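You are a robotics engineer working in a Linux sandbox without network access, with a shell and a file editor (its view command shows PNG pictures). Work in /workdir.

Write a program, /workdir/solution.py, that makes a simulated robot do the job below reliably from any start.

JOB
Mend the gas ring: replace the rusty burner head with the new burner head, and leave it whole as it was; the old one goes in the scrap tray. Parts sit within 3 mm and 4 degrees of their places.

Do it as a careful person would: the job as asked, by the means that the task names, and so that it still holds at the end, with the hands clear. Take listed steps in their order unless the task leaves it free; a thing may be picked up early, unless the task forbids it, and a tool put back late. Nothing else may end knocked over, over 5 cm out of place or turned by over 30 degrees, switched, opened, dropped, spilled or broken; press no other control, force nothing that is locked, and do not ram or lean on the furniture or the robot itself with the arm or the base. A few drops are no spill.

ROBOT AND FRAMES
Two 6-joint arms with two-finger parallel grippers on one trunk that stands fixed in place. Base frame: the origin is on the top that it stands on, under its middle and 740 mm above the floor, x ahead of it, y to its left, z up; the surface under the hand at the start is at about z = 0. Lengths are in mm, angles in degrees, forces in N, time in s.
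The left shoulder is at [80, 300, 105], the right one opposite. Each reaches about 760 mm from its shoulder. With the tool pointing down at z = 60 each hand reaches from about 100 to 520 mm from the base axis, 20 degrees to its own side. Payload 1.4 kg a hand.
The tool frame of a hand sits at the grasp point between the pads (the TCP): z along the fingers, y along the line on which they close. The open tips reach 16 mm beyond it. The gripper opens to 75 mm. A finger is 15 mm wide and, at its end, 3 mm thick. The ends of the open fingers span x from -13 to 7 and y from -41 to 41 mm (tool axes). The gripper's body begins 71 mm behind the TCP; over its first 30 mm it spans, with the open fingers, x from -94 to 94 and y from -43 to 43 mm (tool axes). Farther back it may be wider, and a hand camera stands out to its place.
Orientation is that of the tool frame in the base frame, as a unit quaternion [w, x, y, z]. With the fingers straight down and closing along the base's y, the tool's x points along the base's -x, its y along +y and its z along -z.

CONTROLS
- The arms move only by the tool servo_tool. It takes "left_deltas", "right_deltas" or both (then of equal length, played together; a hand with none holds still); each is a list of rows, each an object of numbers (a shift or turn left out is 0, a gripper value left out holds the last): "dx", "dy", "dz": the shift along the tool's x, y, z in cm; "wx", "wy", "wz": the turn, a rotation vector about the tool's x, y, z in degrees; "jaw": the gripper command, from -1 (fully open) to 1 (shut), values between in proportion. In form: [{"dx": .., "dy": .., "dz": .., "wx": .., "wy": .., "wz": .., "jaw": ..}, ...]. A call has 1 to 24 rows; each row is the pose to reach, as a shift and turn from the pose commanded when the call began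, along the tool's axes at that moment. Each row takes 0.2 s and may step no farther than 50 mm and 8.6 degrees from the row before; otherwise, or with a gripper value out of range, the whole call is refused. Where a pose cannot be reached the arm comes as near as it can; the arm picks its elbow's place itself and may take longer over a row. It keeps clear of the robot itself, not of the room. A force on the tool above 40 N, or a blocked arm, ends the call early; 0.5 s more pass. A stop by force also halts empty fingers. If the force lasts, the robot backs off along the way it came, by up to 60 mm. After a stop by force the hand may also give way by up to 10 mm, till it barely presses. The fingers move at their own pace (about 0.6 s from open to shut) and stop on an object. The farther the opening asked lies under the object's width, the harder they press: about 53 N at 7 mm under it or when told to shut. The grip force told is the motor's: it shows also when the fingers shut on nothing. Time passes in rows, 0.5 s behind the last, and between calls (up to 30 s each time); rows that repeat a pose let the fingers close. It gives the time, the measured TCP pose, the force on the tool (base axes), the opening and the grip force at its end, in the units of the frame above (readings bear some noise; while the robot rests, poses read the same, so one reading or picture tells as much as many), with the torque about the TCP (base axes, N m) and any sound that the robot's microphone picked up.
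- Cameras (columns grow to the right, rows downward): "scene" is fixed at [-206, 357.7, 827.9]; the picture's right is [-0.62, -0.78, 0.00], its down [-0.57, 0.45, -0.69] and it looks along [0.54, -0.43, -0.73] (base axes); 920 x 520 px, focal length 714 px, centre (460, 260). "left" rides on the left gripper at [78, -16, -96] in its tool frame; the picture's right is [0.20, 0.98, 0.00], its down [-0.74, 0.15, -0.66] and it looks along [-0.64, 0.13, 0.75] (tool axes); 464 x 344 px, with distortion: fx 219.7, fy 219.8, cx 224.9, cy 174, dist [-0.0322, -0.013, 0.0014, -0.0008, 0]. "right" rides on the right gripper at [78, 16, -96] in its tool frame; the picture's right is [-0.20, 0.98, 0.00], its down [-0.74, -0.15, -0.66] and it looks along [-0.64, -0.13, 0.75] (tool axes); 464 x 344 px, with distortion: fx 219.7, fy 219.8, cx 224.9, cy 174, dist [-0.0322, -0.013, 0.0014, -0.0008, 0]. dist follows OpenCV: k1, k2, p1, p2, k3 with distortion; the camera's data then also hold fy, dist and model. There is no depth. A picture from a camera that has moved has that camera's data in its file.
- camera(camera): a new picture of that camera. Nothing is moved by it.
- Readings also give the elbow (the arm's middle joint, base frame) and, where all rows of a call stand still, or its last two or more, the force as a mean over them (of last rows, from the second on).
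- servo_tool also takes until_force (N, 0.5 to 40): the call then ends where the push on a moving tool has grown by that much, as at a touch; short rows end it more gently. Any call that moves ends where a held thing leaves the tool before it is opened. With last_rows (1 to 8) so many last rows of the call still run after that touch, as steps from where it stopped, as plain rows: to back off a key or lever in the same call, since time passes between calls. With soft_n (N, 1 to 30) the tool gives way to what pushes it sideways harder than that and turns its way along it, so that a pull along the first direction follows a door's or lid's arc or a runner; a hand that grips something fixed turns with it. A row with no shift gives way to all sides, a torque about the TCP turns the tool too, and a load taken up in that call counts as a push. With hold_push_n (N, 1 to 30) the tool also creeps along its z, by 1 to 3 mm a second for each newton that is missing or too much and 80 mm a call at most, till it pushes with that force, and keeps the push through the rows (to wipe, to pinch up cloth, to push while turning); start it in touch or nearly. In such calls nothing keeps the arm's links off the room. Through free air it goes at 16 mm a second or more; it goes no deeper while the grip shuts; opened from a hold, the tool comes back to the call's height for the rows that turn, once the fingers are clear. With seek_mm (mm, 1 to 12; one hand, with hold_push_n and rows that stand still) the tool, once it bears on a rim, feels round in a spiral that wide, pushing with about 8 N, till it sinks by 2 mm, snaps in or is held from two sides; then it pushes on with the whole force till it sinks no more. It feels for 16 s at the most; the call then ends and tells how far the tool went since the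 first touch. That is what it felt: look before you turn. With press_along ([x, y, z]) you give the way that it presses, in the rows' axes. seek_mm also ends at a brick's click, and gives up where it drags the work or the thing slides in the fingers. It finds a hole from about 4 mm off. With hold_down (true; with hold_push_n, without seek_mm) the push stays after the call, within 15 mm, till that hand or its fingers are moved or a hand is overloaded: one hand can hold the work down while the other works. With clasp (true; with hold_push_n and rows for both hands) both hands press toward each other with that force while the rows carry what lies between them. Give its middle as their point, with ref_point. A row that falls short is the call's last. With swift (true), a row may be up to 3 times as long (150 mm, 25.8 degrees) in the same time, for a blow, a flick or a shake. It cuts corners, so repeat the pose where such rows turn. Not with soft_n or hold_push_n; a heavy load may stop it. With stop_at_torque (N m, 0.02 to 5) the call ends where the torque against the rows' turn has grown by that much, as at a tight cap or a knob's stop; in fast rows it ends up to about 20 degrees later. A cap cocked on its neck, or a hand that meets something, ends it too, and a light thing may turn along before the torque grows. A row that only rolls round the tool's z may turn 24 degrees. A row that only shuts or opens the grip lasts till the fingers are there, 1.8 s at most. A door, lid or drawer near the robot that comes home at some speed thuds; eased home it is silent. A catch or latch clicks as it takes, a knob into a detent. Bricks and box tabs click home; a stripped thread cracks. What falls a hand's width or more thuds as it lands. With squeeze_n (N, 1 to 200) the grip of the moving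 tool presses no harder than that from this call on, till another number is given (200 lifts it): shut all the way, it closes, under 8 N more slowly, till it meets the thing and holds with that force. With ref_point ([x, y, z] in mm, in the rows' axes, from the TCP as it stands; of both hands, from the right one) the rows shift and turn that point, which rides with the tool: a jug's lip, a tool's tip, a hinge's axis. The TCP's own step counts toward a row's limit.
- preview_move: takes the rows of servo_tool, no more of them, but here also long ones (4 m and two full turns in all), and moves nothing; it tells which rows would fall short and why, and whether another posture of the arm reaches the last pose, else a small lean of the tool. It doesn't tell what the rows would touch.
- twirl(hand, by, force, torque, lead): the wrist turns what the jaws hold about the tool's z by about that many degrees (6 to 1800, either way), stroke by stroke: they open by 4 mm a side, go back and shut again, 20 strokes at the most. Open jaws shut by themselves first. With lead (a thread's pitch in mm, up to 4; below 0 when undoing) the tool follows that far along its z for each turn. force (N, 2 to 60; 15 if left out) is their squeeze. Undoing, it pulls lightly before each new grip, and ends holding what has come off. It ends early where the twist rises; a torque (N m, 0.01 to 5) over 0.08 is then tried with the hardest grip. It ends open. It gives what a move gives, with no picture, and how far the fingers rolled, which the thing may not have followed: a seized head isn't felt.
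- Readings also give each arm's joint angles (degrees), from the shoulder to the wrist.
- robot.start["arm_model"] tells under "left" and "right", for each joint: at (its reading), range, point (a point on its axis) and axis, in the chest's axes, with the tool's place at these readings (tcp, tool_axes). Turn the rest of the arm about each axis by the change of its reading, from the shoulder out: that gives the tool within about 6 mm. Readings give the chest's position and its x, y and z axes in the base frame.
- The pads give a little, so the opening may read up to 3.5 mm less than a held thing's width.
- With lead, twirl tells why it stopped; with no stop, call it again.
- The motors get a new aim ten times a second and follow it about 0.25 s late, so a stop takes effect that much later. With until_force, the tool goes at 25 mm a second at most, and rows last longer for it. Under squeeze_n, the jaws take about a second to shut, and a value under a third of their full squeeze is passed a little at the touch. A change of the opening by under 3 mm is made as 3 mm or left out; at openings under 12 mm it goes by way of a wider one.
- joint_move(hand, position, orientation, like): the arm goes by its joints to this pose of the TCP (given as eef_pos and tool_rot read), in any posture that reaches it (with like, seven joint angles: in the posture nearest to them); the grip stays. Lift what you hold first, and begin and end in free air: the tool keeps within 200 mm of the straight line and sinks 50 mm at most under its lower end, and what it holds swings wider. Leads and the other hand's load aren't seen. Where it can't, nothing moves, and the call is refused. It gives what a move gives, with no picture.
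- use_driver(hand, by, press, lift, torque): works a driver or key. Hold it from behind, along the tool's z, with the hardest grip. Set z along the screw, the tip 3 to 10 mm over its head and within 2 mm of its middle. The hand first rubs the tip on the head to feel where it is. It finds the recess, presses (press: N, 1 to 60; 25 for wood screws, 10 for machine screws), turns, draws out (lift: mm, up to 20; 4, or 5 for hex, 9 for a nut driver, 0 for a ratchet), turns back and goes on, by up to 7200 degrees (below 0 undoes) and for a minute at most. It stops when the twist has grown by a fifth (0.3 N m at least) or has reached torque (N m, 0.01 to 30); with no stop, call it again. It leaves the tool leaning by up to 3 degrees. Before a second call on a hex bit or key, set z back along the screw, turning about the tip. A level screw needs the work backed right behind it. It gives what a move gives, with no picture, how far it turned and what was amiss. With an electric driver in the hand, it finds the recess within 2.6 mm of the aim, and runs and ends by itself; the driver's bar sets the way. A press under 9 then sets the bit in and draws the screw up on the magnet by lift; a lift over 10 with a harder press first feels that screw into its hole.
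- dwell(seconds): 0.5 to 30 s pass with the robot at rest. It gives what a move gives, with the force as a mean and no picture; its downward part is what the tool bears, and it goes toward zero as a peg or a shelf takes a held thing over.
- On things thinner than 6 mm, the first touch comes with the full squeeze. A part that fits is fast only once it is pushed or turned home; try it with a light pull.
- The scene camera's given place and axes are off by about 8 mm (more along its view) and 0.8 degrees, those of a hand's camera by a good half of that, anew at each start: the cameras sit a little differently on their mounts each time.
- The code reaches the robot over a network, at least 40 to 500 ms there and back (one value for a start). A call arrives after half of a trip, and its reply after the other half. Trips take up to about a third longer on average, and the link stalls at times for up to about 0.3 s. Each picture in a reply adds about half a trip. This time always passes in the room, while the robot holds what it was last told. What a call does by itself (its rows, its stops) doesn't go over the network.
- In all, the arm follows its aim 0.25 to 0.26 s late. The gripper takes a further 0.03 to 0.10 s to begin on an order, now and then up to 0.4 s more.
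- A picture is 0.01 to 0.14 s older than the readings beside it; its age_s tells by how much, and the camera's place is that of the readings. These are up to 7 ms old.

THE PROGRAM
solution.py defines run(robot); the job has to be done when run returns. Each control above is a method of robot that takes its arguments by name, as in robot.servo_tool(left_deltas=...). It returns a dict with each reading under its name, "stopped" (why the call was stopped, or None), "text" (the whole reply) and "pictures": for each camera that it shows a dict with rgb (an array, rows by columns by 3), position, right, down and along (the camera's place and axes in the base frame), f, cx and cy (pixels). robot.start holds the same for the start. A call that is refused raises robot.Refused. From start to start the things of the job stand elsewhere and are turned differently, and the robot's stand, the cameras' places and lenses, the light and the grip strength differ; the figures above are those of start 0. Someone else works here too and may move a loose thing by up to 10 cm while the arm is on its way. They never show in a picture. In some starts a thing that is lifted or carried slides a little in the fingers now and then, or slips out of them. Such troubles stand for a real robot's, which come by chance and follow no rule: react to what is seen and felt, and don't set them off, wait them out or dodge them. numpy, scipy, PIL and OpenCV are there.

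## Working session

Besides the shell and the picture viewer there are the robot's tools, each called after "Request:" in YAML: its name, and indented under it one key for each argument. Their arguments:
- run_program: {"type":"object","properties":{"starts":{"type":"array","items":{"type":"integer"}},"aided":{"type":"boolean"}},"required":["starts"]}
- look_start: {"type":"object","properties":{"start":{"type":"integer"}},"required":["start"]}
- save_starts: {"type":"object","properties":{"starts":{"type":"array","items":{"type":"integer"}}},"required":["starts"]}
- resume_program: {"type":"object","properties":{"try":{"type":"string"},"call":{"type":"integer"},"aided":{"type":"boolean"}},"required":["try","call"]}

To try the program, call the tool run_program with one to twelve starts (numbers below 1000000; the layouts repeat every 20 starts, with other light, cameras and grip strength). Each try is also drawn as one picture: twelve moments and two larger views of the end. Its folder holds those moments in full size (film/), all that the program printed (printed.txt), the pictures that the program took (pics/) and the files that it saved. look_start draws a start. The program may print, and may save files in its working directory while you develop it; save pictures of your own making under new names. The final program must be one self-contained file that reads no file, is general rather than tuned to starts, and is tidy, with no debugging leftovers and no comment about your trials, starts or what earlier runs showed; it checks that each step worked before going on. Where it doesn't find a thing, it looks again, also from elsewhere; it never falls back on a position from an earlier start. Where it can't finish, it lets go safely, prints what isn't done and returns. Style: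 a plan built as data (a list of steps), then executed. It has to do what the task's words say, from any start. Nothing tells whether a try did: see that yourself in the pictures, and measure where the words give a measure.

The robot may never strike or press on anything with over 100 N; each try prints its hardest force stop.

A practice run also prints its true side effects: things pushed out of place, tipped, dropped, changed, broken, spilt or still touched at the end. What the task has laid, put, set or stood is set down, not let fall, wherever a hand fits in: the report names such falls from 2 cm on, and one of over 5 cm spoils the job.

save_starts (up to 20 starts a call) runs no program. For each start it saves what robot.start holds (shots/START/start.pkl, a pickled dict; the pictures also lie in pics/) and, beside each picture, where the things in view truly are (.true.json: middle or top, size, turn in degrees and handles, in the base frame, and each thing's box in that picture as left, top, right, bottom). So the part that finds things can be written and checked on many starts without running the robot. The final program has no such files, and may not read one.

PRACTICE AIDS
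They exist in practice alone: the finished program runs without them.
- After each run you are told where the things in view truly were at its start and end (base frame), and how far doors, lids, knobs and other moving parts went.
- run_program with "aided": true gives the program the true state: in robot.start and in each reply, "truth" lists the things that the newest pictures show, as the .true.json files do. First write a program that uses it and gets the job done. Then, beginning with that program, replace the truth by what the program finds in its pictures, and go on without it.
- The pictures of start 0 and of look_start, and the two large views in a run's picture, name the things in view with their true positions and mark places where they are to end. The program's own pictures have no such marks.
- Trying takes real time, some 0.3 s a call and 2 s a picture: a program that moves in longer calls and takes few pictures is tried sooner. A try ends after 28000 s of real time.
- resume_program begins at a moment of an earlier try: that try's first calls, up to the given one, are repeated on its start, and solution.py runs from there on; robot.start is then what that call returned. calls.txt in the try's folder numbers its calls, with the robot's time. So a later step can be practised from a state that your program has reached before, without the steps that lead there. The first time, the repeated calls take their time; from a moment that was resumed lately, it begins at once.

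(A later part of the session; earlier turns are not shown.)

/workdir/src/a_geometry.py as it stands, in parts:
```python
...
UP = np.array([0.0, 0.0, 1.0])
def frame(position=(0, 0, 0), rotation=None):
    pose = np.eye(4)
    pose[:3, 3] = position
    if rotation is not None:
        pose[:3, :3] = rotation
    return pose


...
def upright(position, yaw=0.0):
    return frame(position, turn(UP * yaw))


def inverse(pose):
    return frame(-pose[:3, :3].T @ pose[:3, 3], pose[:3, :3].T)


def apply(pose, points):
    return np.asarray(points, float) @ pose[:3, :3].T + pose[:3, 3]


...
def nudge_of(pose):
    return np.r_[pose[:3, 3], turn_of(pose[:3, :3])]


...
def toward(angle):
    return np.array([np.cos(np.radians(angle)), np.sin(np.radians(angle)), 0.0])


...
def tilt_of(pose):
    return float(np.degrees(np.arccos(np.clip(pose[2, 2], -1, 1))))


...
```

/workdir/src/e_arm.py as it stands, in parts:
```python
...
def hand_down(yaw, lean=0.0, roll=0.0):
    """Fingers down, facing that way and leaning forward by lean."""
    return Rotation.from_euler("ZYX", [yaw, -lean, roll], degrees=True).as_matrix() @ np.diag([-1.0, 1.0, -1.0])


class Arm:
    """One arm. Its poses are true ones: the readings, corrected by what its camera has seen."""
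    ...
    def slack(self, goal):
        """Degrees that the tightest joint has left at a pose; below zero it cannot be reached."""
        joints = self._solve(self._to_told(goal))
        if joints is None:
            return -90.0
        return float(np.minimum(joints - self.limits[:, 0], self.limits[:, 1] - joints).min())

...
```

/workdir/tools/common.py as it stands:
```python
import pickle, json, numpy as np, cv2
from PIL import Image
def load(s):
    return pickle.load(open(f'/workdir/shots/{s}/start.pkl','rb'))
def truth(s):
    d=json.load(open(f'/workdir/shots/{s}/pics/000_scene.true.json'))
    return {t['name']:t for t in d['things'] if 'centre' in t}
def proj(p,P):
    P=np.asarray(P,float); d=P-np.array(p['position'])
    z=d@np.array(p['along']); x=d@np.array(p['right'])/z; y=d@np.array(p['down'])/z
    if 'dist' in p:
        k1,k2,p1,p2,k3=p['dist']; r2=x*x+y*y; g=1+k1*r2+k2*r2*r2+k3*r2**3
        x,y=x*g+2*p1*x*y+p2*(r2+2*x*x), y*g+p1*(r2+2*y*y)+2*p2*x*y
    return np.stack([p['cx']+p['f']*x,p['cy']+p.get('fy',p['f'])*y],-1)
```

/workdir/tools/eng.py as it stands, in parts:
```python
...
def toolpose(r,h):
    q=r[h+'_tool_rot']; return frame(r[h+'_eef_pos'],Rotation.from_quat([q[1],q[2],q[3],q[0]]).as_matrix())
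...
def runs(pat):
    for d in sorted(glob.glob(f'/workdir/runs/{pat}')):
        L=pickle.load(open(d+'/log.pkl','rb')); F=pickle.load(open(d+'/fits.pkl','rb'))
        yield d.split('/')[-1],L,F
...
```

```bash
cd /workdir && cat src/h_job.py exp/dbg.py tools/mk.sh tools/lg.sh tools/ed.py
```

```text
# ---------------------------------------------------------------- doing the job

FOUND = 0.45    # score of a fit from which a thing counts as seen where it is expected
SURE = 0.6      # and from which it does anywhere


class Job:
    def __init__(self, robot):
        self.robot, self.readings = robot, dict(robot.start)
        self.arms = [Arm(robot, side, self.readings) for side in ("left", "right")]
        self.bench = Bench([arm.base for arm in self.arms])
        self.planner = Planner(self.bench, self.arms)

    # -- getting about

    def bulk(self, arm):
        """Points round the hand and its load, in the tool's frame."""
        points = hand_points(arm.read("finger_gap"))
        return np.vstack([points, apply(arm.held, arm.load.hull)]) if arm.load else points

    def go(self, arm, goal):
        """Take the hand over everything to a pose, or to as near above it as is safe."""
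        start, bulk = arm.pose(), self.bulk(arm)
        first, last = (turn(-UP * arm.bearing(pose[:3, 3])) @ pose[:3, :3] for pose in (start, goal))
        swing = turn_of(first.T @ last)
        inner = min(240, apart(start[:3, 3], arm.base), apart(goal[:3, 3], arm.base))
        path = []
        for share in np.linspace(0, 1, int(max(apart(start[:3, 3], goal[:3, 3]) / 18, np.linalg.norm(swing) / 5)) + 2):
            point = start[:3, 3] + share * (goal[:3, 3] - start[:3, 3])
            bearing = arm.bearing(point)
            point += toward(bearing) * max(0, inner - apart(point, arm.base))
            path.append(frame([*point[:2], 0], turn(UP * bearing) @ first @ turn(swing * share)))
        heights = np.array([self.bench.lift(apply(pose, bulk), [arm.load]) for pose in path])
        heights = np.maximum(heights, np.maximum(np.r_[heights[1:], 0], np.r_[0, heights[:-1]]))
        heights[0], heights[-1] = max(heights[0], min(start[2, 3], heights.max())), max(heights[-1], goal[2, 3])
        heights = np.minimum(np.maximum.accumulate(heights), np.maximum.accumulate(heights[::-1])[::-1])
        steps = np.arange(len(path))
        heights = (heights - 14 * np.abs(steps[:, None] - steps)).max(1)
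        path = [arm.within_reach(shifted(pose, UP * height)) for pose, height in zip(path, heights)]
        for _ in range(3):
            if arm.pose()[2, 3] < path[0][2, 3] - 5:
                arm.move(path[0], pace=12)
        arm.move(*path[1:])

    def rest(self, arm, angle=20, reach=250):
        """Take a hand up and out of the way."""
        bearing = angle * np.sign(arm.base[1])
        goal = frame(arm.base + reach * toward(bearing) + 185 * UP, hand_down(bearing, 16))
        if apart(arm.pose()[:3, 3], goal[:3, 3]) > 30:
            self.go(arm, goal)

    def make_way(self, arm):
        for other in self.arms:
            if other is not arm:
                self.rest(other)

    def view(self, point):
        """Bring the nearer hand to where its camera has a point in view; returns that arm."""
        arm = min(self.arms, key=lambda arm: apart(arm.base, point))
        bearing = arm.bearing(point)
        reach = np.clip(apart(arm.base, point) - 40, 190, 450)
        self.make_way(arm)
        self.go(arm, frame(arm.base + reach * toward(bearing) + (point[2] + 45) * UP, hand_down(bearing, 12)))
        return arm

    # -- seeing

    def survey(self, things):
        """Find things anywhere on the table, with the arms in one posture after another."""
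        scores = dict.fromkeys(things, 0.3)
        for posture in (None, (20, 250), (-25, 260), (-50, 230), (0, 330)):
            for arm in self.arms if posture else ():
                self.rest(arm, *posture)
            for arm in (None, *self.arms) if posture else (None,):
                picture = arm.snap() if arm else Picture(self.robot.camera(camera="scene")["pictures"]["scene"])
                for thing in things:
                    if scores[thing] < SURE:
                        scores[thing] = self.find_anywhere(thing, picture, arm, scores[thing])
                if min(scores.values()) >= SURE:
                    return
        for thing in things:
            if scores[thing] <= 0.3:
                raise Failure(f"the {thing.name} was not found")

    def find_anywhere(self, thing, picture, arm, to_beat):
        """Look for a thing all over the table; returns the best score that it has had."""
        camera, shape, board = arm.camera() if arm else picture.told, self.bench.shape_of(thing), thing is self.bench.leaflet
        others = [(other.shape, inverse(camera) @ other.pose) for other in self.bench.standing(self.bench.members(thing))]
        places = grid(np.arange(400, 701, 120) if board else np.arange(110, 601, 120), np.arange(-480, 481, 120))
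        fit = seek(picture, camera, shape, thing.period, places, 60, [10, 10, 4, 1.5, 1.5, 6 if thing.period else 0.01],
                   others + [arm.hand_in_view()] if arm else others, np.arange(-114, -65, 6) if board else None)
        if fit.score <= to_beat or fit.count < max(45, len(shape.edges) / 8):
            return to_beat
        pose = camera @ fit.pose
        self.bench.note(thing, upright([*pose[:2, 3], 0], heading(pose[:3, 0])), 45)
        return fit.score

    def in_the_way(self, arm, skip):
        """What may hide things from a hand's camera, as (shape, pose) in its frame."""
        eye = inverse(arm.camera())
        others = [(thing.shape, eye @ thing.pose) for thing in self.bench.standing([arm.load, *skip])
                  if apart(thing.pose[:3, 3], arm.pose()[:3, 3]) < 260]
        if arm.load and arm.load not in skip:
            others.append((arm.load.shape, inverse(arm.mount) @ arm.held))
        return others + [arm.hand_in_view()]

    def recognise(self, arm, picture, thing):
        """Look for a standing thing round its last place, and correct the arm by it."""
        shape, others = self.bench.shape_of(thing), self.in_the_way(arm, self.bench.members(thing))
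        spread, height = [10, 10, 6, 2.5, 2.5, 5 if thing.period else 0.01], thing.pose[2, 3]
        fit = hunt(picture, shape, [inverse(arm.camera()) @ thing.pose], 16, spread, others)
        if thing.doubt or fit.score < FOUND:
            span = np.arange(-100, 101, 50)
            fit = seek(picture, arm.camera(), shape, thing.period, thing.pose[:3, 3] + grid(span, span), 26, spread, others)
        if fit.score < FOUND or fit.count < 45:
            return False
        self.bench.note(thing, arm.learn(fit, height))
        return True

    def measure_load(self, arm, picture):
        """See how the part sits in the fingers now."""
        part = arm.load
        if abs(arm.read("finger_gap") - part.width) > 5:
            raise Failure(f"the {part.name} has left the fingers")
        spread = [3, 3, 2, 3, 3, 2 if part.period else 0.01]
        fit = hunt(picture, part.shape, [inverse(arm.mount) @ arm.held], 9, spread, self.in_the_way(arm, [part]))
        slid = nudge_of(inverse(arm.held) @ arm.mount @ fit.pose)
        if fit.score > FOUND and slid @ fit.weight @ slid > 0.2 * fit.count:
            arm.held = arm.mount @ fit.pose

    def look_at(self, arm, thing):
        """Find a thing from where the hand is, else from farther off, else anywhere; returns how far it was off."""
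        before, doubt, start = thing.pose, thing.doubt, arm.pose()
        ahead, aside = toward(arm.bearing(start[:3, 3])), toward(arm.bearing(start[:3, 3]) + 90)
        for shift in (None, 50 * UP - 30 * ahead, 70 * UP - 90 * ahead + 60 * aside, 70 * UP - 90 * ahead - 60 * aside):
            if shift is not None:
                self.go(arm, shifted(start, shift))
            picture = arm.snap()
            if arm.load:
                self.measure_load(arm, picture)
            if self.recognise(arm, picture, thing):
                shift = thing.pose[:3, 3] - before[:3, 3]
                if doubt > 30 and thing is self.bench.stove:
                    self.bench.shift_doubtful(shift)
                return float(np.linalg.norm(shift))
        self.survey([thing])
        raise Failure(f"the {thing.name} was not where it had been")

    def is_bare(self, arm, picture, target, radius):
        """Whether the table shows no edges round a place."""
        span = np.arange(-radius, radius + 1, 2.0)
        points = grid(span, span)
        points = apply(inverse(arm.camera()), points[np.linalg.norm(points, axis=1) < radius] + target[:3, 3])
        pixels = np.round(picture.project(points)).astype(int)
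        covered = np.zeros(picture.size[::-1], np.uint8)
        corners = grid(*(np.arange(0, n, 3) for n in picture.size))[:, :2].astype(int)
        hidden = corners[hidden_by(self.in_the_way(arm, []), 400 * picture.rays(corners))]
        covered[hidden[:, 1], hidden[:, 0]] = 1
        covered = cv2.dilate(covered, np.ones((19, 19), np.uint8))
        column, row = pixels[picture.contains(pixels)].T
        slopes = np.linalg.norm(picture.slopes(2)[row, column], axis=2)[covered[row, column] == 0]
        return np.sum((slopes > [0.17, 0.16, 0.06, 0.06, 0.06]).any(1)) < 12

    # -- handling

    def pick(self, part, place):
        """Take a part on its way to a place; returns the arm that has it."""
        leg = self.planner.next_leg(part, place, self.arms)
        arm, seen_as = leg.arm, self.bench.stove if part in self.bench.stack else part
        self.make_way(arm)
        arm.jaws(max(part.opening, 50))
        self.go(arm, shifted(part.pose @ leg.grip, UP * 40))
        self.look_at(arm, seen_as)
        grip = self.planner.next_leg(part, place, [arm]).grip
        arm.jaws(part.opening)
        for _ in range(4):
            hover = shifted(part.pose @ grip, UP * (part.height - part.tips + 8))
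            if apart(hover[:3, 3], arm.pose()[:3, 3]) > 12:
                self.go(arm, hover)
            arm.settle(hover, 1.5)
            if self.look_at(arm, seen_as) < 4 and apart(hover[:3, 3], arm.pose()[:3, 3]) < 6:
                break
        else:
            raise Failure(f"the fingers could not be lined up with the {part.name}")
        goal = part.pose @ grip
        arm.move(goal, pace=4)
        if arm.settle(goal, 1.0, 3) > 3 or abs(arm.jaws(0) - part.width) > 3:
            self.release(arm, part)
            raise Failure(f"the fingers did not shut on the {part.name}")
        if part in self.bench.stack:
            self.bench.stack.remove(part)
        arm.load, arm.held, part.taken = part, inverse(grip), grip
        arm.move(shifted(arm.pose(), UP * (part.entry + 10)), pace=6)
        self.measure_load(arm, arm.snap())
        return arm

    def aim(self, arm, leg):
        """Bring the part just above its target; returns the pose at which it will stand there."""
        part, place = arm.load, leg.place
        rise = UP * (part.entry + 8 if place is self.bench.stove else 14)
        self.go(arm, shifted(leg.target @ inverse(arm.held), UP * 35))
        if place is None:
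            picture = arm.snap()
            self.measure_load(arm, picture)
            if not self.is_bare(arm, picture, leg.target, part.radius + 10):
                self.bench.bar(leg.target, part.radius)
                raise Failure(f"the place for the {part.name} is not bare")
            arm.settle(shifted(leg.target @ inverse(arm.held), rise), 2)
            return leg.target
        turned = inverse(self.bench.target(part, place)) @ leg.target
        for _ in range(6):
            if self.look_at(arm, place) > 30:
                raise Failure(f"the {place.name} is not where it was thought to be")
            target = self.bench.target(part, place) @ turned
            hover = shifted(target @ inverse(arm.held), rise)
            miss = nudge_of(inverse(shifted(target, rise)) @ arm.pose() @ arm.held)
            if np.abs(miss / [1.2, 1.2, 4, 2.5, 2.5, 1.5 if part.period else 10]).max() < 1:
                return target
            if np.hypot(*miss[:2]) > 12:
                self.go(arm, hover)
            arm.settle(hover)
        raise Failure(f"the {part.name} could not be lined up")

    def lower(self, arm, target):
        """Ease the part down till it stands; returns how far above its target that is."""
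        arm.move(shifted(target @ inverse(arm.held), -UP), pace=4)
        for _ in range(4):
            before = arm.pose()
            arm.move(shifted(before, -2 * UP), pace=4)
            if before[2, 3] - arm.pose()[2, 3] < 0.7:
                break
        return (arm.pose() @ arm.held)[2, 3] - target[2, 3]

    def release(self, arm, part):
        arm.jaws(part.opening)
        arm.load = None
        arm.move(shifted(arm.pose(), UP * (part.height - part.tips + 20)), pace=8)

    def put(self, leg):
        arm, part = leg.arm, leg.arm.load
        target = self.aim(arm, leg)
        if self.lower(arm, target) > (3.5 if leg.place is self.bench.stove else 6):
            arm.move(shifted(arm.pose(), UP * (part.entry + 8)), pace=6)
            raise Failure(f"the {part.name} did not go down to its place")
        self.bench.note(part, target)
        self.release(arm, part)

    def check(self, arm, part, place):
        """See that a part stands where it was put."""
        arm.jaws(70)
        picture = arm.snap()
        expected = part.pose
        if place:
            self.recognise(arm, picture, place)
            expected = self.bench.target(part, place)
        spread = [4, 4, 2, 3, 3, 4 if part.period else 0.01]
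        others = self.in_the_way(arm, [part, place])
        fit = hunt(picture, part.shape, [inverse(arm.camera()) @ expected], 8, spread, others)
        miss = nudge_of(inverse(expected) @ arm.camera() @ fit.pose)
        self.report(part, fit, miss)
        if place is self.bench.stove:
            self.bench.stack.append(part)

    def report(self, part, fit, miss):
        pass

    def holder(self):
        return next((arm for arm in self.arms if arm.load), None)

    def recover(self):
        """After a failed try: if the part has left the fingers, find it."""
        arm = self.holder()
        if arm and abs(arm.read("finger_gap") - arm.load.width) > 5:
            part, arm.load = arm.load, None
            self.bench.note(part, frame([*arm.pose()[:2, 3], 0]), 45)
            arm.jaws(70)
            arm.snap()
            self.view(part.pose[:3, 3] + 100 * UP).snap()
            self.rest(arm)
            self.survey([part])

    def bring(self, name, destination):
        """Bring a part to a thing, or to a free place on the table."""
        part, place = self.bench.things[name], self.bench.things.get(destination)
        for _ in range(TRIES):
            try:
                self.recover()
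                leg = self.planner.onward(self.holder() or self.pick(part, place), place)
                self.put(leg)
                self.check(leg.arm, part, leg.place)
                if leg.place is place:
                    return
            except Failure as trouble:
                print(f"Trying again: {trouble}.")
        raise Failure(f"the {name} could not be brought to the {destination}")

    def prepare(self):
        for arm in self.arms:
            arm.calibrate(Picture(self.robot.start["pictures"][arm.side]))
        self.survey([thing for thing in self.bench.things.values() if thing not in self.bench.stack])
        self.look_at(self.view(self.bench.stove.pose[:3, 3] + 120 * UP), self.bench.stove)

    def withdraw(self):
        """Set down what is still held, and take the hands away."""
        for arm in self.arms:
            try:
                if arm.load:
                    self.put(self.planner.onward(arm, None))
                self.rest(arm)
            except Failure as trouble:
                print(f"While clearing the hands: {trouble}.")


TRIES = 6
PLAN = [
    ("pan support", "table"),
    ("burner cap", "table"),
    ("flame ring", "table"),
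    ("rusty burner head", "scrap tray"),
    ("new burner head", "gas ring"),
    ("flame ring", "gas ring"),
    ("burner cap", "gas ring"),
    ("pan support", "gas ring"),
]


def run(robot):
    job, left = Job(robot), list(PLAN)
    try:
        job.prepare()
        while left:
            job.bring(*left[0])
            left.pop(0)
    except Failure as trouble:
        print(f"Stopped: {trouble}. Not done:", "; ".join(f"{name} to the {place}" for name, place in left))
    job.withdraw()


import pickle, traceback, time as _time
np.set_printoptions(precision=1,suppress=True,linewidth=220)
LOG=[]; OUT=open('log.txt','w'); REC=[None]
def say(*a): print(f'[{REC[0].n} t{REC[0].clock:.0f}]',*a,file=OUT,flush=True)
class Rec:
    def __init__(s,r): s.r=r; s.start=r.start; s.Refused=r.Refused; s.truth=r.start.get('truth'); s.n=0; s.clock=0; LOG.append(('start',dict(r.start)))
    def __getattr__(s,k):
        def f(**kw):
            rep=getattr(s.r,k)(**kw); s.n+=1; s.truth=rep.get('truth',s.truth); s.clock=rep.get('clock',s.clock)
            extra=[x for x in rep if 'reach' in x or 'sound' in x or 'heard' in x]
            if rep.get('stopped') or extra: say('  !!',k,rep.get('stopped'),{x:rep[x] for x in extra})
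            LOG.append((k,{**rep,'_args':kw})); return rep
        return f
def _truth(name):
    t=[t for t in (REC[0].truth or []) if t['name']==name and 'centre' in t]
    return f"truth {t[0]['centre']} yaw {t[0]['yaw']} tilt {t[0]['tilt']} z {t[0]['foot_top_z']}" if t else ''
def _fmt(x):
    if isinstance(x,(Thing,)): return x.name
    if isinstance(x,Arm): return x.side
    if isinstance(x,Picture): return ''
    if isinstance(x,Leg): return f'Leg({x.cost:.1f} {x.arm.side} lean {180-tilt_of(x.grip):.0f} -> {x.place.name if x.place else x.target[:2,3]})'
    if isinstance(x,Fit): return f'Fit({x.score:.2f} n{x.count})'
    if isinstance(x,np.ndarray) and x.shape==(4,4): return f'{x[:3,3]} yaw{heading(x[:3,0]):.1f} tilt{tilt_of(x):.1f}'
    if isinstance(x,(float,np.floating)): return f'{x:.2f}'
    if isinstance(x,list): return ','.join(map(_fmt,x))
    return str(x)
def _wrap(cls,name,after=None):
    if not hasattr(cls,name): return
    fn=getattr(cls,name)
    def g(self,*a,**k):
        CTX.append(name)
        try: r=fn(self,*a,**k)
        except Failure as e:
            if not getattr(e,'said',0): e.said=1; say('FAILURE in',name,e)
            raise
        finally: CTX.pop()
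        say(name,*map(_fmt,a),'=>',_fmt(r),after(self,*a) if after else ''); return r
    setattr(cls,name,g)
LAST=[None]; _hunt=hunt
def hunt(picture,shape,poses,reach,spread,others=(),keep=3):
    f=_hunt(picture,shape,poses,reach,spread,others,keep); LAST[0]=f
    if REC[0]: FITS.append((len(LOG)-1,_name(shape),f.pose,f.score,f.count,[(_name(o),p) for o,p in others],poses[0],spread,CTX[-1] if CTX else ''))
    return f
FITS=[]; CTX=[]; JOB=[None]
def _name(shape):
    for t in JOB[0].bench.things.values():
        if t.shape is shape: return t.name
    if len(shape.lathes)>=2: return ('stove',[(p.name) for p in JOB[0].bench.stack])
    return 'hand' if not len(shape.edges) else 'fingers'
_ji=Job.__init__
def _init(s,r): JOB[0]=s; _ji(s,r)
Job.__init__=_init
def _st(a): return f"at {a.pose()[:3,3]} F{a.read('force')} gap {a.read('finger_gap')}"
_wrap(Job,'find_anywhere',lambda s,t,*a:_fmt(t.pose) if t.pose is not None else '')
_wrap(Job,'recognise',lambda s,a,p,t:f'{_fmt(LAST[0])} {_fmt(t.pose)} resid {nudge_of(inverse(t.pose)@a.camera()@LAST[0].pose)} {_truth(t.name if t is not s.bench.stove else "gas ring")}')
_wrap(Job,'measure_load',lambda s,a,p:f'{_fmt(LAST[0])} {_fmt(a.pose()@a.held)} held {nudge_of(a.held)[:3]} gap {a.read("finger_gap")} {_truth(a.load.name)}')
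_wrap(Job,'lower',lambda s,a,t:_st(a)); _wrap(Job,'go',lambda s,a,g:_st(a)); _wrap(Job,'is_bare'); _wrap(Job,'pick'); _wrap(Job,'put'); _wrap(Job,'bring')
_wrap(Job,'report',lambda s,p,*a:_truth(p.name)); _wrap(Planner,'next_leg'); _wrap(Planner,'onward'); _wrap(Arm,'calibrate',lambda s,p:_fmt(LAST[0])); _wrap(Arm,'jaws',lambda s,g:_st(s)); _wrap(Arm,'settle')
for _n in ('check','find_fallen','let_go','inspect','seated','turn_over'): _wrap(Job,_n)
_run=run
def run(robot):
    REC[0]=Rec(robot)
    try: _run(REC[0])
    except Exception:
        say(traceback.format_exc()); print(traceback.format_exc()[-400:])
    finally: pickle.dump(LOG,open('log.pkl','wb')); pickle.dump(FITS,open('fits.pkl','wb'))
#!/bin/bash
# mk.sh [extra files]: build solution.py
cd /workdir; cat src/[a-z]_*.py "$@" > solution.py; python -m py_compile solution.py
#!/bin/bash
# lg.sh run pattern before after [max]
grep -m ${5:-1} -B$3 -A$4 -E "$2" /workdir/runs/$1/log.txt | sed -E 's/ => None//; s/; the commanded pose is now the measured one//; s/ +/ /g; s/\.0([],])/\1/g; s/burner //g; s/\(the readings are from after the stop\)//' | cut -c1-${W:-215}
def sub(f,a,b,c=1):
    f='/workdir/'+f; s=open(f).read(); assert a in s,(f,a); open(f,'w').write(s.replace(a,b,c))
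def between(f,a,b,new):
    """replace from the start of a up to the start of b (None: end)"""
    f='/workdir/'+f; s=open(f).read(); i=s.index(a); j=len(s) if b is None else s.index(b,i+1); open(f,'w').write(s[:i]+new+s[j:])
```

```bash
cd /workdir && cat tools/eng.py tools/simplan.py tools/det3.py; ls runs; tools/mk.sh exp/dbg.py; ls runs/009_start14 runs/009_start14/film
```

```text
import sys,glob,pickle,json
sys.path.insert(0,'/workdir/tools')
from PIL import Image
for _f in sorted(glob.glob('/workdir/src/*.py')): exec(compile(open(_f).read(),_f,'exec'))
from common import load,truth
def draw(pic,items,sc=2,gam=0.65,crop=None):
    im=cv2.resize((255*(pic.rgb/255.)**gam).astype(np.uint8),None,fx=sc,fy=sc,interpolation=cv2.INTER_CUBIC)
    for shape,pose,others in items:
        e=visible_edges(pic,shape,pose,others)
        if not len(e): continue
        px,n=edge_pixels(pic,e,pose); o,c=find_steps(pic,e,px,n,1.5)
        for u,oo,cc in zip(px,o,c):
            col=(0,255,0) if cc>0.4 and abs(oo)<0.8 else (255,0,0)
            x,y=np.round((u+0.5)*sc-0.5).astype(int); im[max(y,0):y+1+(sc>2),max(x,0):x+1+(sc>1)]=col
    if crop is not None: im=im[crop[1]*sc:crop[3]*sc,crop[0]*sc:crop[2]*sc]
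    return im
def sheet(ims,cols,out='/tmp/a.png'):
    h=max(i.shape[0] for i in ims); w=max(i.shape[1] for i in ims)
    W=Image.new('RGB',(w*cols,h*((len(ims)+cols-1)//cols)))
    for i,im in enumerate(ims): W.paste(Image.fromarray(im),((i%cols)*w,(i//cols)*h))
    W.save(out)
def toolpose(r,h):
    q=r[h+'_tool_rot']; return frame(r[h+'_eef_pos'],Rotation.from_quat([q[1],q[2],q[3],q[0]]).as_matrix())
def shots(run,tag=None):
    """(hand, Picture, reading dict, tag)"""
    last={}; out=[]
    for t,r in pickle.load(open(f'/workdir/runs/{run}/log.pkl','rb')):
        last={**last,**r}
        for h,p in r.get('pictures',{}).items():
            if tag is None or t==tag: out.append((h,Picture(p),last,t))
    return out
def bundle(build,dims,views,free,rounds=(5,4,3,2,2,1.5),dsig=3.0,verbose=True):
    """views: list of dict(pic,key,pose[dict key->pose shared],args,others). build(dims,*args)->Shape."""
    dims=dict(dims); d0=dict(dims); poses={v['key']:v['pose'] for v in views}; keys=list(poses); spread={v['key']:np.array(v.get('spread',[30]*3+[10]*3),float) for v in views}; p0=dict(poses)
    for w in rounds:
        n=len(free)+6*len(keys); H=np.zeros((n,n)); g=np.zeros(n); cache={}; sc=[]
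        for v in views:
            a=v.get('args',())
            if a not in cache: cache[a]=(build(dims,*a),[build({**dims,k:dims[k]+0.02},*a) for k in free])
            sh,alt=cache[a]; pic=v['pic']; pose=poses[v['key']]; pre=v.get('pre',np.eye(4))
            e=visible_edges(pic,sh,pre@pose,v.get('others',())); tab={x.tobytes():i for i,x in enumerate(sh.edges)}; idx=[tab[x.tobytes()] for x in e]
            px,nr=edge_pixels(pic,e,pre@pose); o,c=find_steps(pic,e,px,nr,w); wt=c/(1+(o/(0.5*w))**2)**2
            J=[np.sum((pic.project(apply(pre@pose,s.edges['point'][idx]))-px)*nr,1)/0.02 for s in alt]+[np.sum((pic.project(apply(pre@pose@nudge(0.01*x),e['point']))-px)*nr,1)/0.01 for x in np.eye(6)]
            J=np.array(J).T; k=len(free)+6*keys.index(v['key']); ii=np.r_[np.arange(len(free)),k+np.arange(6)].astype(int)
            H[np.ix_(ii,ii)]+=J.T@(J*wt[:,None]); g[ii]+=J.T@(wt*o); sc.append((c*np.exp(-0.5*(o/0.7)**2)).mean())
        for i,k in enumerate(free): H[i,i]+=1/dsig**2; g[i]-=(dims[k]-d0[k])/dsig**2
        for j,k in enumerate(keys):
            ii=len(free)+6*j+np.arange(6); H[ii,ii]+=1/spread[k]**2; g[ii]-=nudge_of(inverse(p0[k])@poses[k])/spread[k]**2
        x=np.linalg.solve(H,g)
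        for i,k in enumerate(free): dims[k]+=x[i]
        for j,k in enumerate(keys): poses[k]=poses[k]@nudge(x[len(free)+6*j:][:6])
    C=np.sqrt(np.diag(np.linalg.inv(H)))
    if verbose: print('score %.2f min %.2f'%(np.mean(sc),np.min(sc)),' '.join('%s=%.2f(%.2f)'%(k,dims[k],C[i]) for i,k in enumerate(free)))
    return dims,poses
def runs(pat):
    for d in sorted(glob.glob(f'/workdir/runs/{pat}')):
        L=pickle.load(open(d+'/log.pkl','rb')); F=pickle.load(open(d+'/fits.pkl','rb'))
        yield d.split('/')[-1],L,F
def mounts(F):
    f=[x for x in F if x[1]=='fingers']; return {'left':inverse(f[1][2] if len(f)>2 else f[0][2]),'right':inverse(f[-1][2])}
SH={'pan support':make_support(),'gas ring':make_stove(),'flame ring':make_ring(),'burner cap':make_cap(),'scrap tray':make_tray(),'leaflet':make_leaflet(),'new burner head':make_head(GREY),'rusty burner head':make_head(RUST)}
def views(pat,names,ctx=('measure_load','recognise','check')):
    out=[]
    for run,L,F in runs(pat):
        seen={}
        for x in F:
            if x[1] in names and x[-1] in ctx: seen[x[0],x[1]]=x
        for x in seen.values():
            rep=L[x[0]][1]; h=list(rep['pictures'])[0]
            gap=next(r[h+'_finger_gap'] for _,r in L[x[0]::-1] if h+'_finger_gap' in r)
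            oth=[(make_hand(gap) if n=='hand' else SH[n],p) for n,p in x[5]]
            out.append(dict(pic=Picture(rep['pictures'][h]),key=(run,x[0],x[1]),pose=x[2],others=oth,name=x[1],ctx=x[-1],score=x[3],prior=x[6],spread0=x[7],count=x[4]))
    return out
from eng import *
import time
from multiprocessing import Pool
cv2.setNumThreads(1)
class R: pass
def world(s):
    d=load(s%20); r=R(); r.start=d; rd=dict(d); arms=[Arm(r,h,rd) for h in('left','right')]
    b=Bench([a.base for a in arms]); t=truth(s%20)
    if s>=20:
        g=np.random.default_rng(s)
        while True:
            t={n:dict(truth(int(g.integers(20)))[n]) for n in ('pan support','gas ring','scrap tray','leaflet','new burner head')}
            for n in t: t[n]['centre']=np.array(t[n]['centre'])+g.normal(0,15,3); t[n]['yaw']+=g.normal(0,2)
            c=Bench([a.base for a in arms]); Q=lambda n,m=None:upright([*t[n]['centre'][:2],0],t[m or n]['yaw'])
            c.note(c.leaflet,Q('leaflet')@frame([0,-96,0]))
            if c.room(apply(Q('pan support','gas ring'),grid([-120,0,120],[-110,0,110])),[]).min()<20: continue
            c.note(c.stove,Q('pan support','gas ring'))
            if c.room(apply(Q('scrap tray'),grid([-65,0,65],[-65,0,65])),[]).min()<25: continue
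            c.note(c.tray,Q('scrap tray'))
            if c.room(Q('new burner head')[None,:3,3],[]).min()>62: break
    P=lambda n:upright([*t[n]['centre'][:2],0],t[n]['yaw'])
    b.note(b.stove,upright([*t['pan support']['centre'][:2],0],t['gas ring']['yaw'])); b.note(b.tray,P('scrap tray'),20); b.note(b.leaflet,P('leaflet')@frame([0,-96,0]),20); b.note(b.things['new burner head'],P('new burner head'),20)
    return b,arms
def one(s):
    b,arms=world(s); pl=Planner(b,arms); out=f'{s:2d}'; t0=time.time(); marks=[]
    for name,place in [('pan support',None),('burner cap',None),('flame ring',None),('rusty burner head',b.tray),('new burner head',b.stove),('flame ring',b.stove),('burner cap',b.stove),('pan support',b.stove)]:
        p=b.things[name]
        for k in range(3):
            try: leg=pl.next_leg(p,place,arms)
            except Failure as e: out+=' FAIL '+name; return out,marks,b
            lean=180-tilt_of(leg.grip); dy=[wrap(heading(-(x@leg.grip)[:3,0])-leg.arm.bearing(x[:3,3])) for x in (p.pose,leg.target)]
            out+=f' |{name[:3]} {leg.arm.side[0].upper()}{lean:.0f} {leg.cost:.1f} {dy[0]:.0f}/{dy[1]:.0f}'+(f' ({leg.target[0,3]:.0f},{leg.target[1,3]:.0f})' if leg.place is None else '')
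            if p in b.stack: b.stack.remove(p)
            if name.startswith('new') and k==0: marks.append((p.pose[:2,3],36,(90,90,255)))
            p.pose=None; b.note(p,leg.target); p.taken=leg.grip
            if leg.place is None: marks.append((leg.target[:2,3],p.radius,(0,0,0) if place is None else (255,0,0)))
            if leg.place is b.stove: b.stack.append(p)
            if leg.place is place: break
    return out+f' {time.time()-t0:.0f}s',marks,b
if __name__=='__main__':
    ims=[]
    lo,hi=map(int,sys.argv[1:3])
    for s,(r,marks,b) in enumerate(Pool(2).imap(one,range(lo,hi)),lo):
        if s>=20 and 'FAIL' not in r: continue
        print(r); G=grid(np.arange(700,-70,-4.),np.arange(650,-600,-4.))
        for t in b.things.values(): t.doubt=0
        im=np.where((b.room(G,[])<=0)[:,None],150,240).repeat(3,1).astype(np.uint8).reshape(193,-1,3).copy()
        for c,rad,col in marks: cv2.circle(im,(int((650-c[1])/4),int((700-c[0])/4)),rad//4,col,1)
        cv2.putText(im,str(s),(3,15),0,0.5,(0,0,0),1); im[:,0]=0; im[0]=0; ims.append(im)
    sheet(ims,5)
from eng import *
import time
from multiprocessing import Pool
cv2.setNumThreads(1)
class R: pass
def one(s):
    d=load(s); r=R(); r.start=d; j=Job(r); p=Picture(d['pictures']['scene']); t=truth(s); out=f'{s:2d}'; t0=time.time()
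    for th in list(j.bench.things.values())[:4]:
        sc=j.find_anywhere(th,p,None,0.3); n='pan support' if th is j.bench.stove else th.name
        W=upright([*t[n]['centre'][:2],0],t[n]['yaw'])@frame([0,-96*(n=='leaflet'),0])
        out+=f' {n[:4]} {sc:.2f} '+('--' if th.pose is None else f'e{apart(th.pose[:3,3],W[:3,3]):.0f}')
    return out+f' {time.time()-t0:.0f}s'
if __name__=='__main__':
    for r in Pool(2).imap(one,range(20)): print(r)
002_start0
003_start1
003_start18
003_start8
004_start1
005_start1
006_start1
007_start0
007_start1
008_start0
008_start2
008_start3
008_start4
008_start5
008_start6
009_start10
009_start11
009_start12
009_start13
009_start14
009_start15
009_start4
009_start7
009_start8
009_start9
010_start1
runs/009_start14:
calls.txt
film
film.png
fits.pkl
log.pkl
log.txt
pics
printed.txt
solution.py

runs/009_start14/film:
00_0s.png
01_25s.png
02_49s.png
03_73s.png
04_97s.png
05_122s.png
06_152s.png
07_180s.png
08_224s.png
09_280s.png
10_346s.png
11_410s.png
```

View /workdir/start0/pics/000_scene.png

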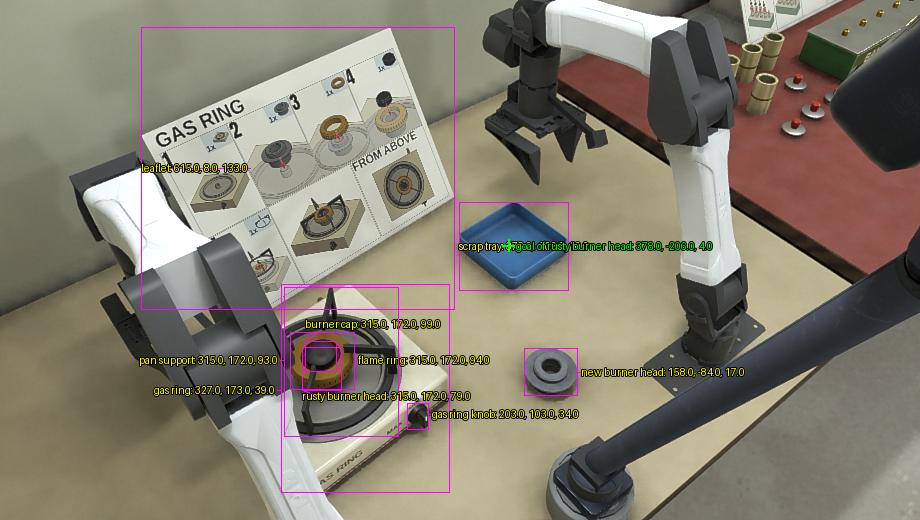

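```bash
cd /workdir && export OMP_NUM_THREADS=1 OPENBLAS_NUM_THREADS=1 && cat > /tmp/t.py <<'E'
import sys; sys.path.insert(0,'/workdir/tools')
from eng import *
np.set_printoptions(precision=1,suppress=True,linewidth=200)
d=load(0)
class R: pass
r=R(); r.start=d; a=Arm(r,'left',dict(d)); print(a.limits.T, a.zero)
L=pickle.load(open('runs/008_start6/log.pkl','rb'))
for _,x in L[104:109]:
    for t in x.get('truth',[]) or []:
        if 'rusty' in t['name']: print(t)
for s in range(0,20,3):
    t=truth(s); W=upright([*t['pan support']['centre'][:2],0],t['gas ring']['yaw'])
    k=t.get('gas ring knob'); print(s,t['gas ring']['yaw'], k and (apply(inverse(W),k['centre']),k['size']))
for rad in (230,300,380,450):
  print('r',rad)
  for yaw in (0,30,60,90,120,150,180):
    print(yaw,[int(a.slack(frame(a.base+rad*toward(0)+20*UP,hand_down(yaw,l)))) for l in (-45,-35,-20,0,20,35,45)])
E
python /tmp/t.py
```

```text
[[-148.  -88.    2.  -88.    2. -118.]
 [ 173.  118.  175.   88.  178.  118.]] [ 0.4 25.9 74.3 81.1 89.7  0.4]
{'name': 'rusty burner head', 'centre': [329.0, 81.0, 83.0], 'size': [72.0, 72.0, 33.0], 'yaw': -100.0, 'tilt': 10, 'foot_top_z': [58.0, 107.0]}
{'name': 'rusty burner head', 'centre': [329.0, 81.0, 83.0], 'size': [72.0, 72.0, 33.0], 'yaw': -100.0, 'tilt': 10, 'foot_top_z': [58.0, 107.0]}
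{'name': 'rusty burner head', 'centre': [329.0, 81.0, 83.0], 'size': [72.0, 72.0, 33.0], 'yaw': -100.0, 'tilt': 10, 'foot_top_z': [58.0, 107.0]}
{'name': 'rusty burner head', 'centre': [329.0, 81.0, 83.0], 'size': [72.0, 72.0, 33.0], 'yaw': -101.0, 'tilt': 10, 'foot_top_z': [58.0, 107.0]}
{'name': 'rusty burner head', 'centre': [329.0, 81.0, 83.0], 'size': [72.0, 72.0, 33.0], 'yaw': -101.0, 'tilt': 10, 'foot_top_z': [58.0, 107.0]}Traceback (most recent call last):
  File "/tmp/t.py", line 13, in <module>
    k=t.get('gas ring knob'); print(s,t['gas ring']['yaw'], k and (apply(inverse(W),k['centre']),k['size']))
                                                                                                 ~^^^^^^^^
KeyError: 'size'
```

```bash
cd /workdir && tools/lg.sh 009_start10 "did not shut" 9 6; echo; tools/lg.sh 009_start15 "did not shut" 9 6; echo; tools/lg.sh 008_start2 "FAILURE" 7 1
```

```text
[157 t251] go left [128.4 434.9 65.2] yaw-171.0 tilt172.0 at [127.2 434.5 66.9] F[0.6, -0.3, -0.2] gap 49.6
[158 t251] recognise left flame ring => True Fit(0.92 n179) [122.1 464.5 0. ] yaw92.3 tilt0.0 resid [ 0.4 -0.4 -0.9 1.4 -1.1 0. ] truth [124, 464, 8] yaw -48.0 tilt 0 z [0, 15]
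[158 t251] next_leg flame ring gas ring left => Leg(2.7 left lean 8 -> gas ring) 
[159 t253] jaws 28 => 27.70 at [128.5 436.1 69.4] F[0.3, 1.1, 0.6] gap 27.7
[161 t256] settle [126.6 432.4 39.7] yaw-170.7 tilt172.0 1.50 => 0.43 
[162 t256] recognise left flame ring => True Fit(0.91 n158) [123.5 463.7 0. ] yaw92.3 tilt0.0 resid [ 0.2 -0. -0.3 1. -1.2 0. ] truth [124, 464, 8] yaw -48.0 tilt 0 z [0, 15]
[166 t261] settle [128.1 431.6 25.2] yaw-170.7 tilt172.0 1.00 3 => 1.83 
[167 t262] jaws 0 => 0.00 at [130.2 434.6 30.5] F[-1, -0.5, 0.8] gap 0.0
[168 t264] jaws 28 => 28.10 at [130.9 438.1 28.7] F[-0.4, 0, 1.5] gap 28.1
[169 t265] FAILURE in pick the fingers did not shut on the flame ring
[169 t265] next_leg flame ring gas ring left,right => Leg(2.7 left lean 8 -> gas ring) 
[170 t268] jaws 50 => 50.00 at [128.8 432.9 52.5] F[-0.1, 0, -0.7] gap 50.0
[171 t269] go left [127.8 431.6 65.2] yaw-171.2 tilt172.0 at [128.5 431.7 64.7] F[0.5, 0.9, 0.1] gap 50.0
[172 t269] recognise left flame ring => True Fit(0.91 n180) [129.3 444.9 0. ] yaw92.3 tilt0.0 resid [ 0.2 -0.2 -0.4 0.7 -0.8 0. ] truth [129, 445, 8] yaw -50.0 tilt 0 z [0, 15]
[172 t269] next_leg flame ring gas ring left => Leg(2.4 left lean 8 -> gas ring) 
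[173 t271] jaws 28 => 28.10 at [128.1 431. 65.5] F[0, 0.6, -0.6] gap 28.1

[204 t324] jaws 50 => 49.70 at [248. 226.2 133.4] F[0.3, -0.1, 0.5] gap 49.7
[205 t328] go left [387.3 454.9 70.2] yaw-174.7 tilt172.0 at [387.7 456.1 70.4] F[-1.6, -0.8, -1.1] gap 49.7
[206 t328] recognise left cap => True Fit(0.94 n84) [386. 457.8 0. ] yaw109.2 tilt0.0 resid [-0. -1.9 -2.8 -0.8 -0.9 0. ] truth [402, 452, 11] yaw -56.0 tilt 0 z [0, 22]
[206 t328] next_leg cap gas ring left => Leg(0.6 left lean 8 -> gas ring) 
[207 t330] jaws 50 => 49.70 at [387.4 455.9 71.3] F[-0.1, 0.6, -0.4] gap 49.7
[208 t332] settle [385.4 457.7 46.7] yaw-174.2 tilt172.0 1.50 => 0.92 
[209 t332] recognise left cap => True Fit(0.92 n85) [385.6 457.3 0. ] yaw109.2 tilt0.0 resid [-0.1 -1.6 -1.8 -0.9 -0.8 0. ] truth [402, 452, 11] yaw -56.0 tilt 0 z [0, 22]
[213 t337] settle [384.9 457.2 30.2] yaw-174.2 tilt172.0 1.00 3 => 3.58 
[214 t338] jaws 50 => 49.70 at [384.5 456.7 26.7] F[0.1, -0.9, 0.1] gap 49.7
[215 t340] FAILURE in pick the fingers did not shut on the cap
[215 t340] next_leg cap gas ring left,right => Leg(0.6 left lean 8 -> gas ring) 
[216 t342] jaws 50 => 49.70 at [384.2 456.5 53. ] F[0.1, -0.4, 0.8] gap 49.7
[217 t343] go left [384.9 457.2 70.2] yaw-174.2 tilt172.0 at [384.9 458.7 69.4] F[-1.1, -1.3, -0.8] gap 49.7
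[218 t343] recognise left cap => True Fit(0.93 n84) [386.7 458.2 0. ] yaw109.2 tilt0.0 resid [ 0. -0.8 -1. -0.7 -0.7 0. ] truth [402, 452, 11] yaw -56.0 tilt 0 z [0, 22]
[218 t343] next_leg cap gas ring left => Leg(0.6 left lean 8 -> gas ring) 
[219 t345] jaws 50 => 49.70 at [385.3 457.8 69.7] F[0.8, 0, 0.5] gap 49.7

[151 t218] jaws 28 => 28.50 at [ 476.1 -209.9 68. ] F[-0.1, 0.2, -0.7] gap 28.5
[152 t219] settle [ 481.2 -210.2 40.1] yaw-172.3 tilt156.0 1.50 => 0.91 
[153 t219] recognise right flame ring => True Fit(0.90 n166) [ 489.7 -241.7 0. ] yaw81.0 tilt0.0 resid [-0.2 -0.4 -0.5 0.3 1. -0. ] truth [473, -248, 8] yaw -153.0 tilt 0 z [0, 15]
[154 t221] settle [ 481.5 -210.1 26.4] yaw-172.3 tilt156.0 1.00 3 => 0.74 
[155 t222] !! servo_tool stopped in row 1 (right hand): the force on the tool passed its limit at 40 N  {}
[155 t222] jaws 0 => 0.00 at [ 483.5 -209.8 32.9] F[-1.5, -1, 0.4] gap 0.0
[156 t223] jaws 28 => 28.00 at [ 483.4 -209.4 33. ] F[-0.3, 0.5, 0.2] gap 28.0
[157 t225] FAILURE in pick the fingers did not shut on the flame ring
[157 t225] next_leg flame ring gas ring left,right => Leg(3.1 right lean 24 -> gas ring) 
```

```bash
cd /workdir && export OMP_NUM_THREADS=1 OPENBLAS_NUM_THREADS=1 && cat > /tmp/t.py <<'E'
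import sys; sys.path.insert(0,'/workdir/tools')
from eng import *
np.set_printoptions(precision=1,suppress=True,linewidth=200)
d=load(0)
class R: pass
r=R(); r.start=d; a=Arm(r,'left',dict(d))
for s in range(0,20,4):
    t=truth(s); W=upright([*t['pan support']['centre'][:2],0],t['gas ring']['yaw'])
    k=t.get('gas ring knob'); print(s,t['gas ring']['yaw'], k and apply(inverse(W),[v for v in k.values() if isinstance(v,list) and len(v)==3][0]))
for rad in (230,300,380,450):
  print('r',rad)
  for yaw in (0,30,60,90,120):
    print(yaw,[int(a.slack(frame(a.base+rad*toward(0)+20*UP,hand_down(yaw,l)))) for l in (-45,-35,-20,0,20,35,45)])
for run,L,F in runs('00[89]*'):
    last={}; o=run
    for i,(k,x) in enumerate(L):
        ar=x.get('_args',{})
        for h in ('left','right'):
            rows=ar.get(h+'_deltas')
            if rows and rows[0].get('jaw')==1 and 26<last[h+'_finger_gap']<30 and x[h+'_finger_gap']!=0 and x[h+'_finger_gap']>8 or rows and rows[0].get('jaw')==1 and x[h+'_finger_gap']<1:
                p0=toolpose(last,h); p1=toolpose(x,h); n=nudge_of(inverse(p0)@p1)
                o+=f' | #{i} z{p0[2,3]:.0f} lean{180-tilt_of(p0):.0f} dz{p1[2,3]-p0[2,3]:.1f} dy{n[1]:.1f} gap{x[h+"_finger_gap"]} F{x[h+"_grip_force"]:.0f}'
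        last={**last,**x}
    print(o)
E
python /tmp/t.py
```

```text
0 -85.0 [  59.  -117.6   34. ]
4 -79.0 [  60.5 -118.7   34. ]
8 -47.0 [  59.3 -118.2   34. ]
12 -113.0 [  59.9 -118.    34. ]
16 -51.0 [  60.7 -117.3   34. ]
r 230
0 [-3, 5, 18, 37, 34, 20, 11]
30 [0, 8, 20, 37, 35, 24, 16]
60 [10, 17, 26, 37, 38, 33, 31]
90 [27, 31, 35, 37, 23, 10, 0]
120 [28, 29, 22, 8, -6, -18, -27]
r 300
0 [-18, -6, 10, 33, 48, 32, 22]
30 [-12, -2, 13, 33, 49, 36, 28]
60 [2, 10, 21, 34, 45, 47, 43]
90 [24, 29, 33, 35, 24, 14, 5]
120 [27, 23, 16, 5, -6, -16, -24]
r 380
0 [-90, -90, -7, 24, 53, 50, 39]
30 [-90, -90, -2, 25, 50, 54, 44]
60 [-15, -3, 11, 27, 40, 50, 45]
90 [18, 23, 27, 29, 25, 17, 10]
120 [17, 15, 11, 4, -5, -14, -21]
r 450
0 [-90, -90, -90, 9, 46, 68, 55]
30 [-90, -90, -90, 10, 42, 64, 61]
60 [-90, -90, -90, 15, 32, 44, 46]
90 [7, 12, 17, 19, 18, 13, 8]
120 [12, 11, 8, 3, -5, -19, -90]
008_start0 | #73 z110 lean4 dz0.3 dy0.5 gap14.8 F53 | #204 z26 lean6 dz0.0 dy-0.1 gap15.1 F52
008_start2 | #66 z112 lean22 dz0.8 dy-0.6 gap13.8 F59 | #155 z23 lean22 dz5.9 dy0.3 gap0.0 F41 | #167 z22 lean22 dz-0.5 dy0.1 gap14.9 F58
008_start3 | #69 z121 lean19 dz-0.9 dy-0.2 gap14.0 F56 | #151 z29 lean19 dz-0.7 dy0.2 gap14.4 F56
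008_start4
008_start5 | #60 z112 lean3 dz0.5 dy0.8 gap14.1 F56 | #165 z24 lean4 dz0.0 dy0.7 gap14.4 F56
008_start6 | #72 z119 lean25 dz1.3 dy0.1 gap14.4 F52
009_start10 | #67 z112 lean8 dz0.4 dy0.3 gap14.5 F54 | #167 z29 lean8 dz4.3 dy1.6 gap0.0 F42 | #181 z26 lean7 dz0.1 dy-0.8 gap14.6 F54
009_start11 | #65 z114 lean12 dz0.0 dy-1.3 gap14.6 F53 | #168 z29 lean10 dz-0.1 dy0.2 gap15.0 F53
009_start12 | #72 z113 lean9 dz0.1 dy0.3 gap14.6 F54 | #182 z27 lean9 dz0.0 dy-0.0 gap14.9 F54
009_start13 | #64 z113 lean10 dz0.3 dy-0.2 gap14.8 F56 | #157 z27 lean10 dz-0.4 dy-0.3 gap14.5 F56
009_start14 | #72 z115 lean14 dz0.2 dy-0.8 gap14.2 F51 | #95 z24 lean6 dz-0.1 dy-0.1 gap15.1 F51 | #117 z24 lean9 dz0.3 dy0.3 gap15.1 F51 | #219 z24 lean15 dz-0.3 dy-0.2 gap15.1 F50
009_start15 | #68 z115 lean12 dz-0.1 dy0.5 gap14.7 F51 | #187 z30 lean12 dz0.0 dy-0.6 gap15.0 F51
009_start4 | #74 z112 lean7 dz-0.1 dy1.4 gap14.7 F54 | #191 z27 lean7 dz-0.1 dy0.2 gap14.9 F54
009_start7
009_start8 | #69 z117 lean12 dz0.4 dy-0.2 gap14.7 F56 | #156 z28 lean11 dz-0.2 dy-0.8 gap14.7 F56
009_start9 | #68 z113 lean8 dz0.0 dy0.5 gap15.1 F50 | #161 z26 lean9 dz0.5 dy-0.4 gap15.1 F49
```

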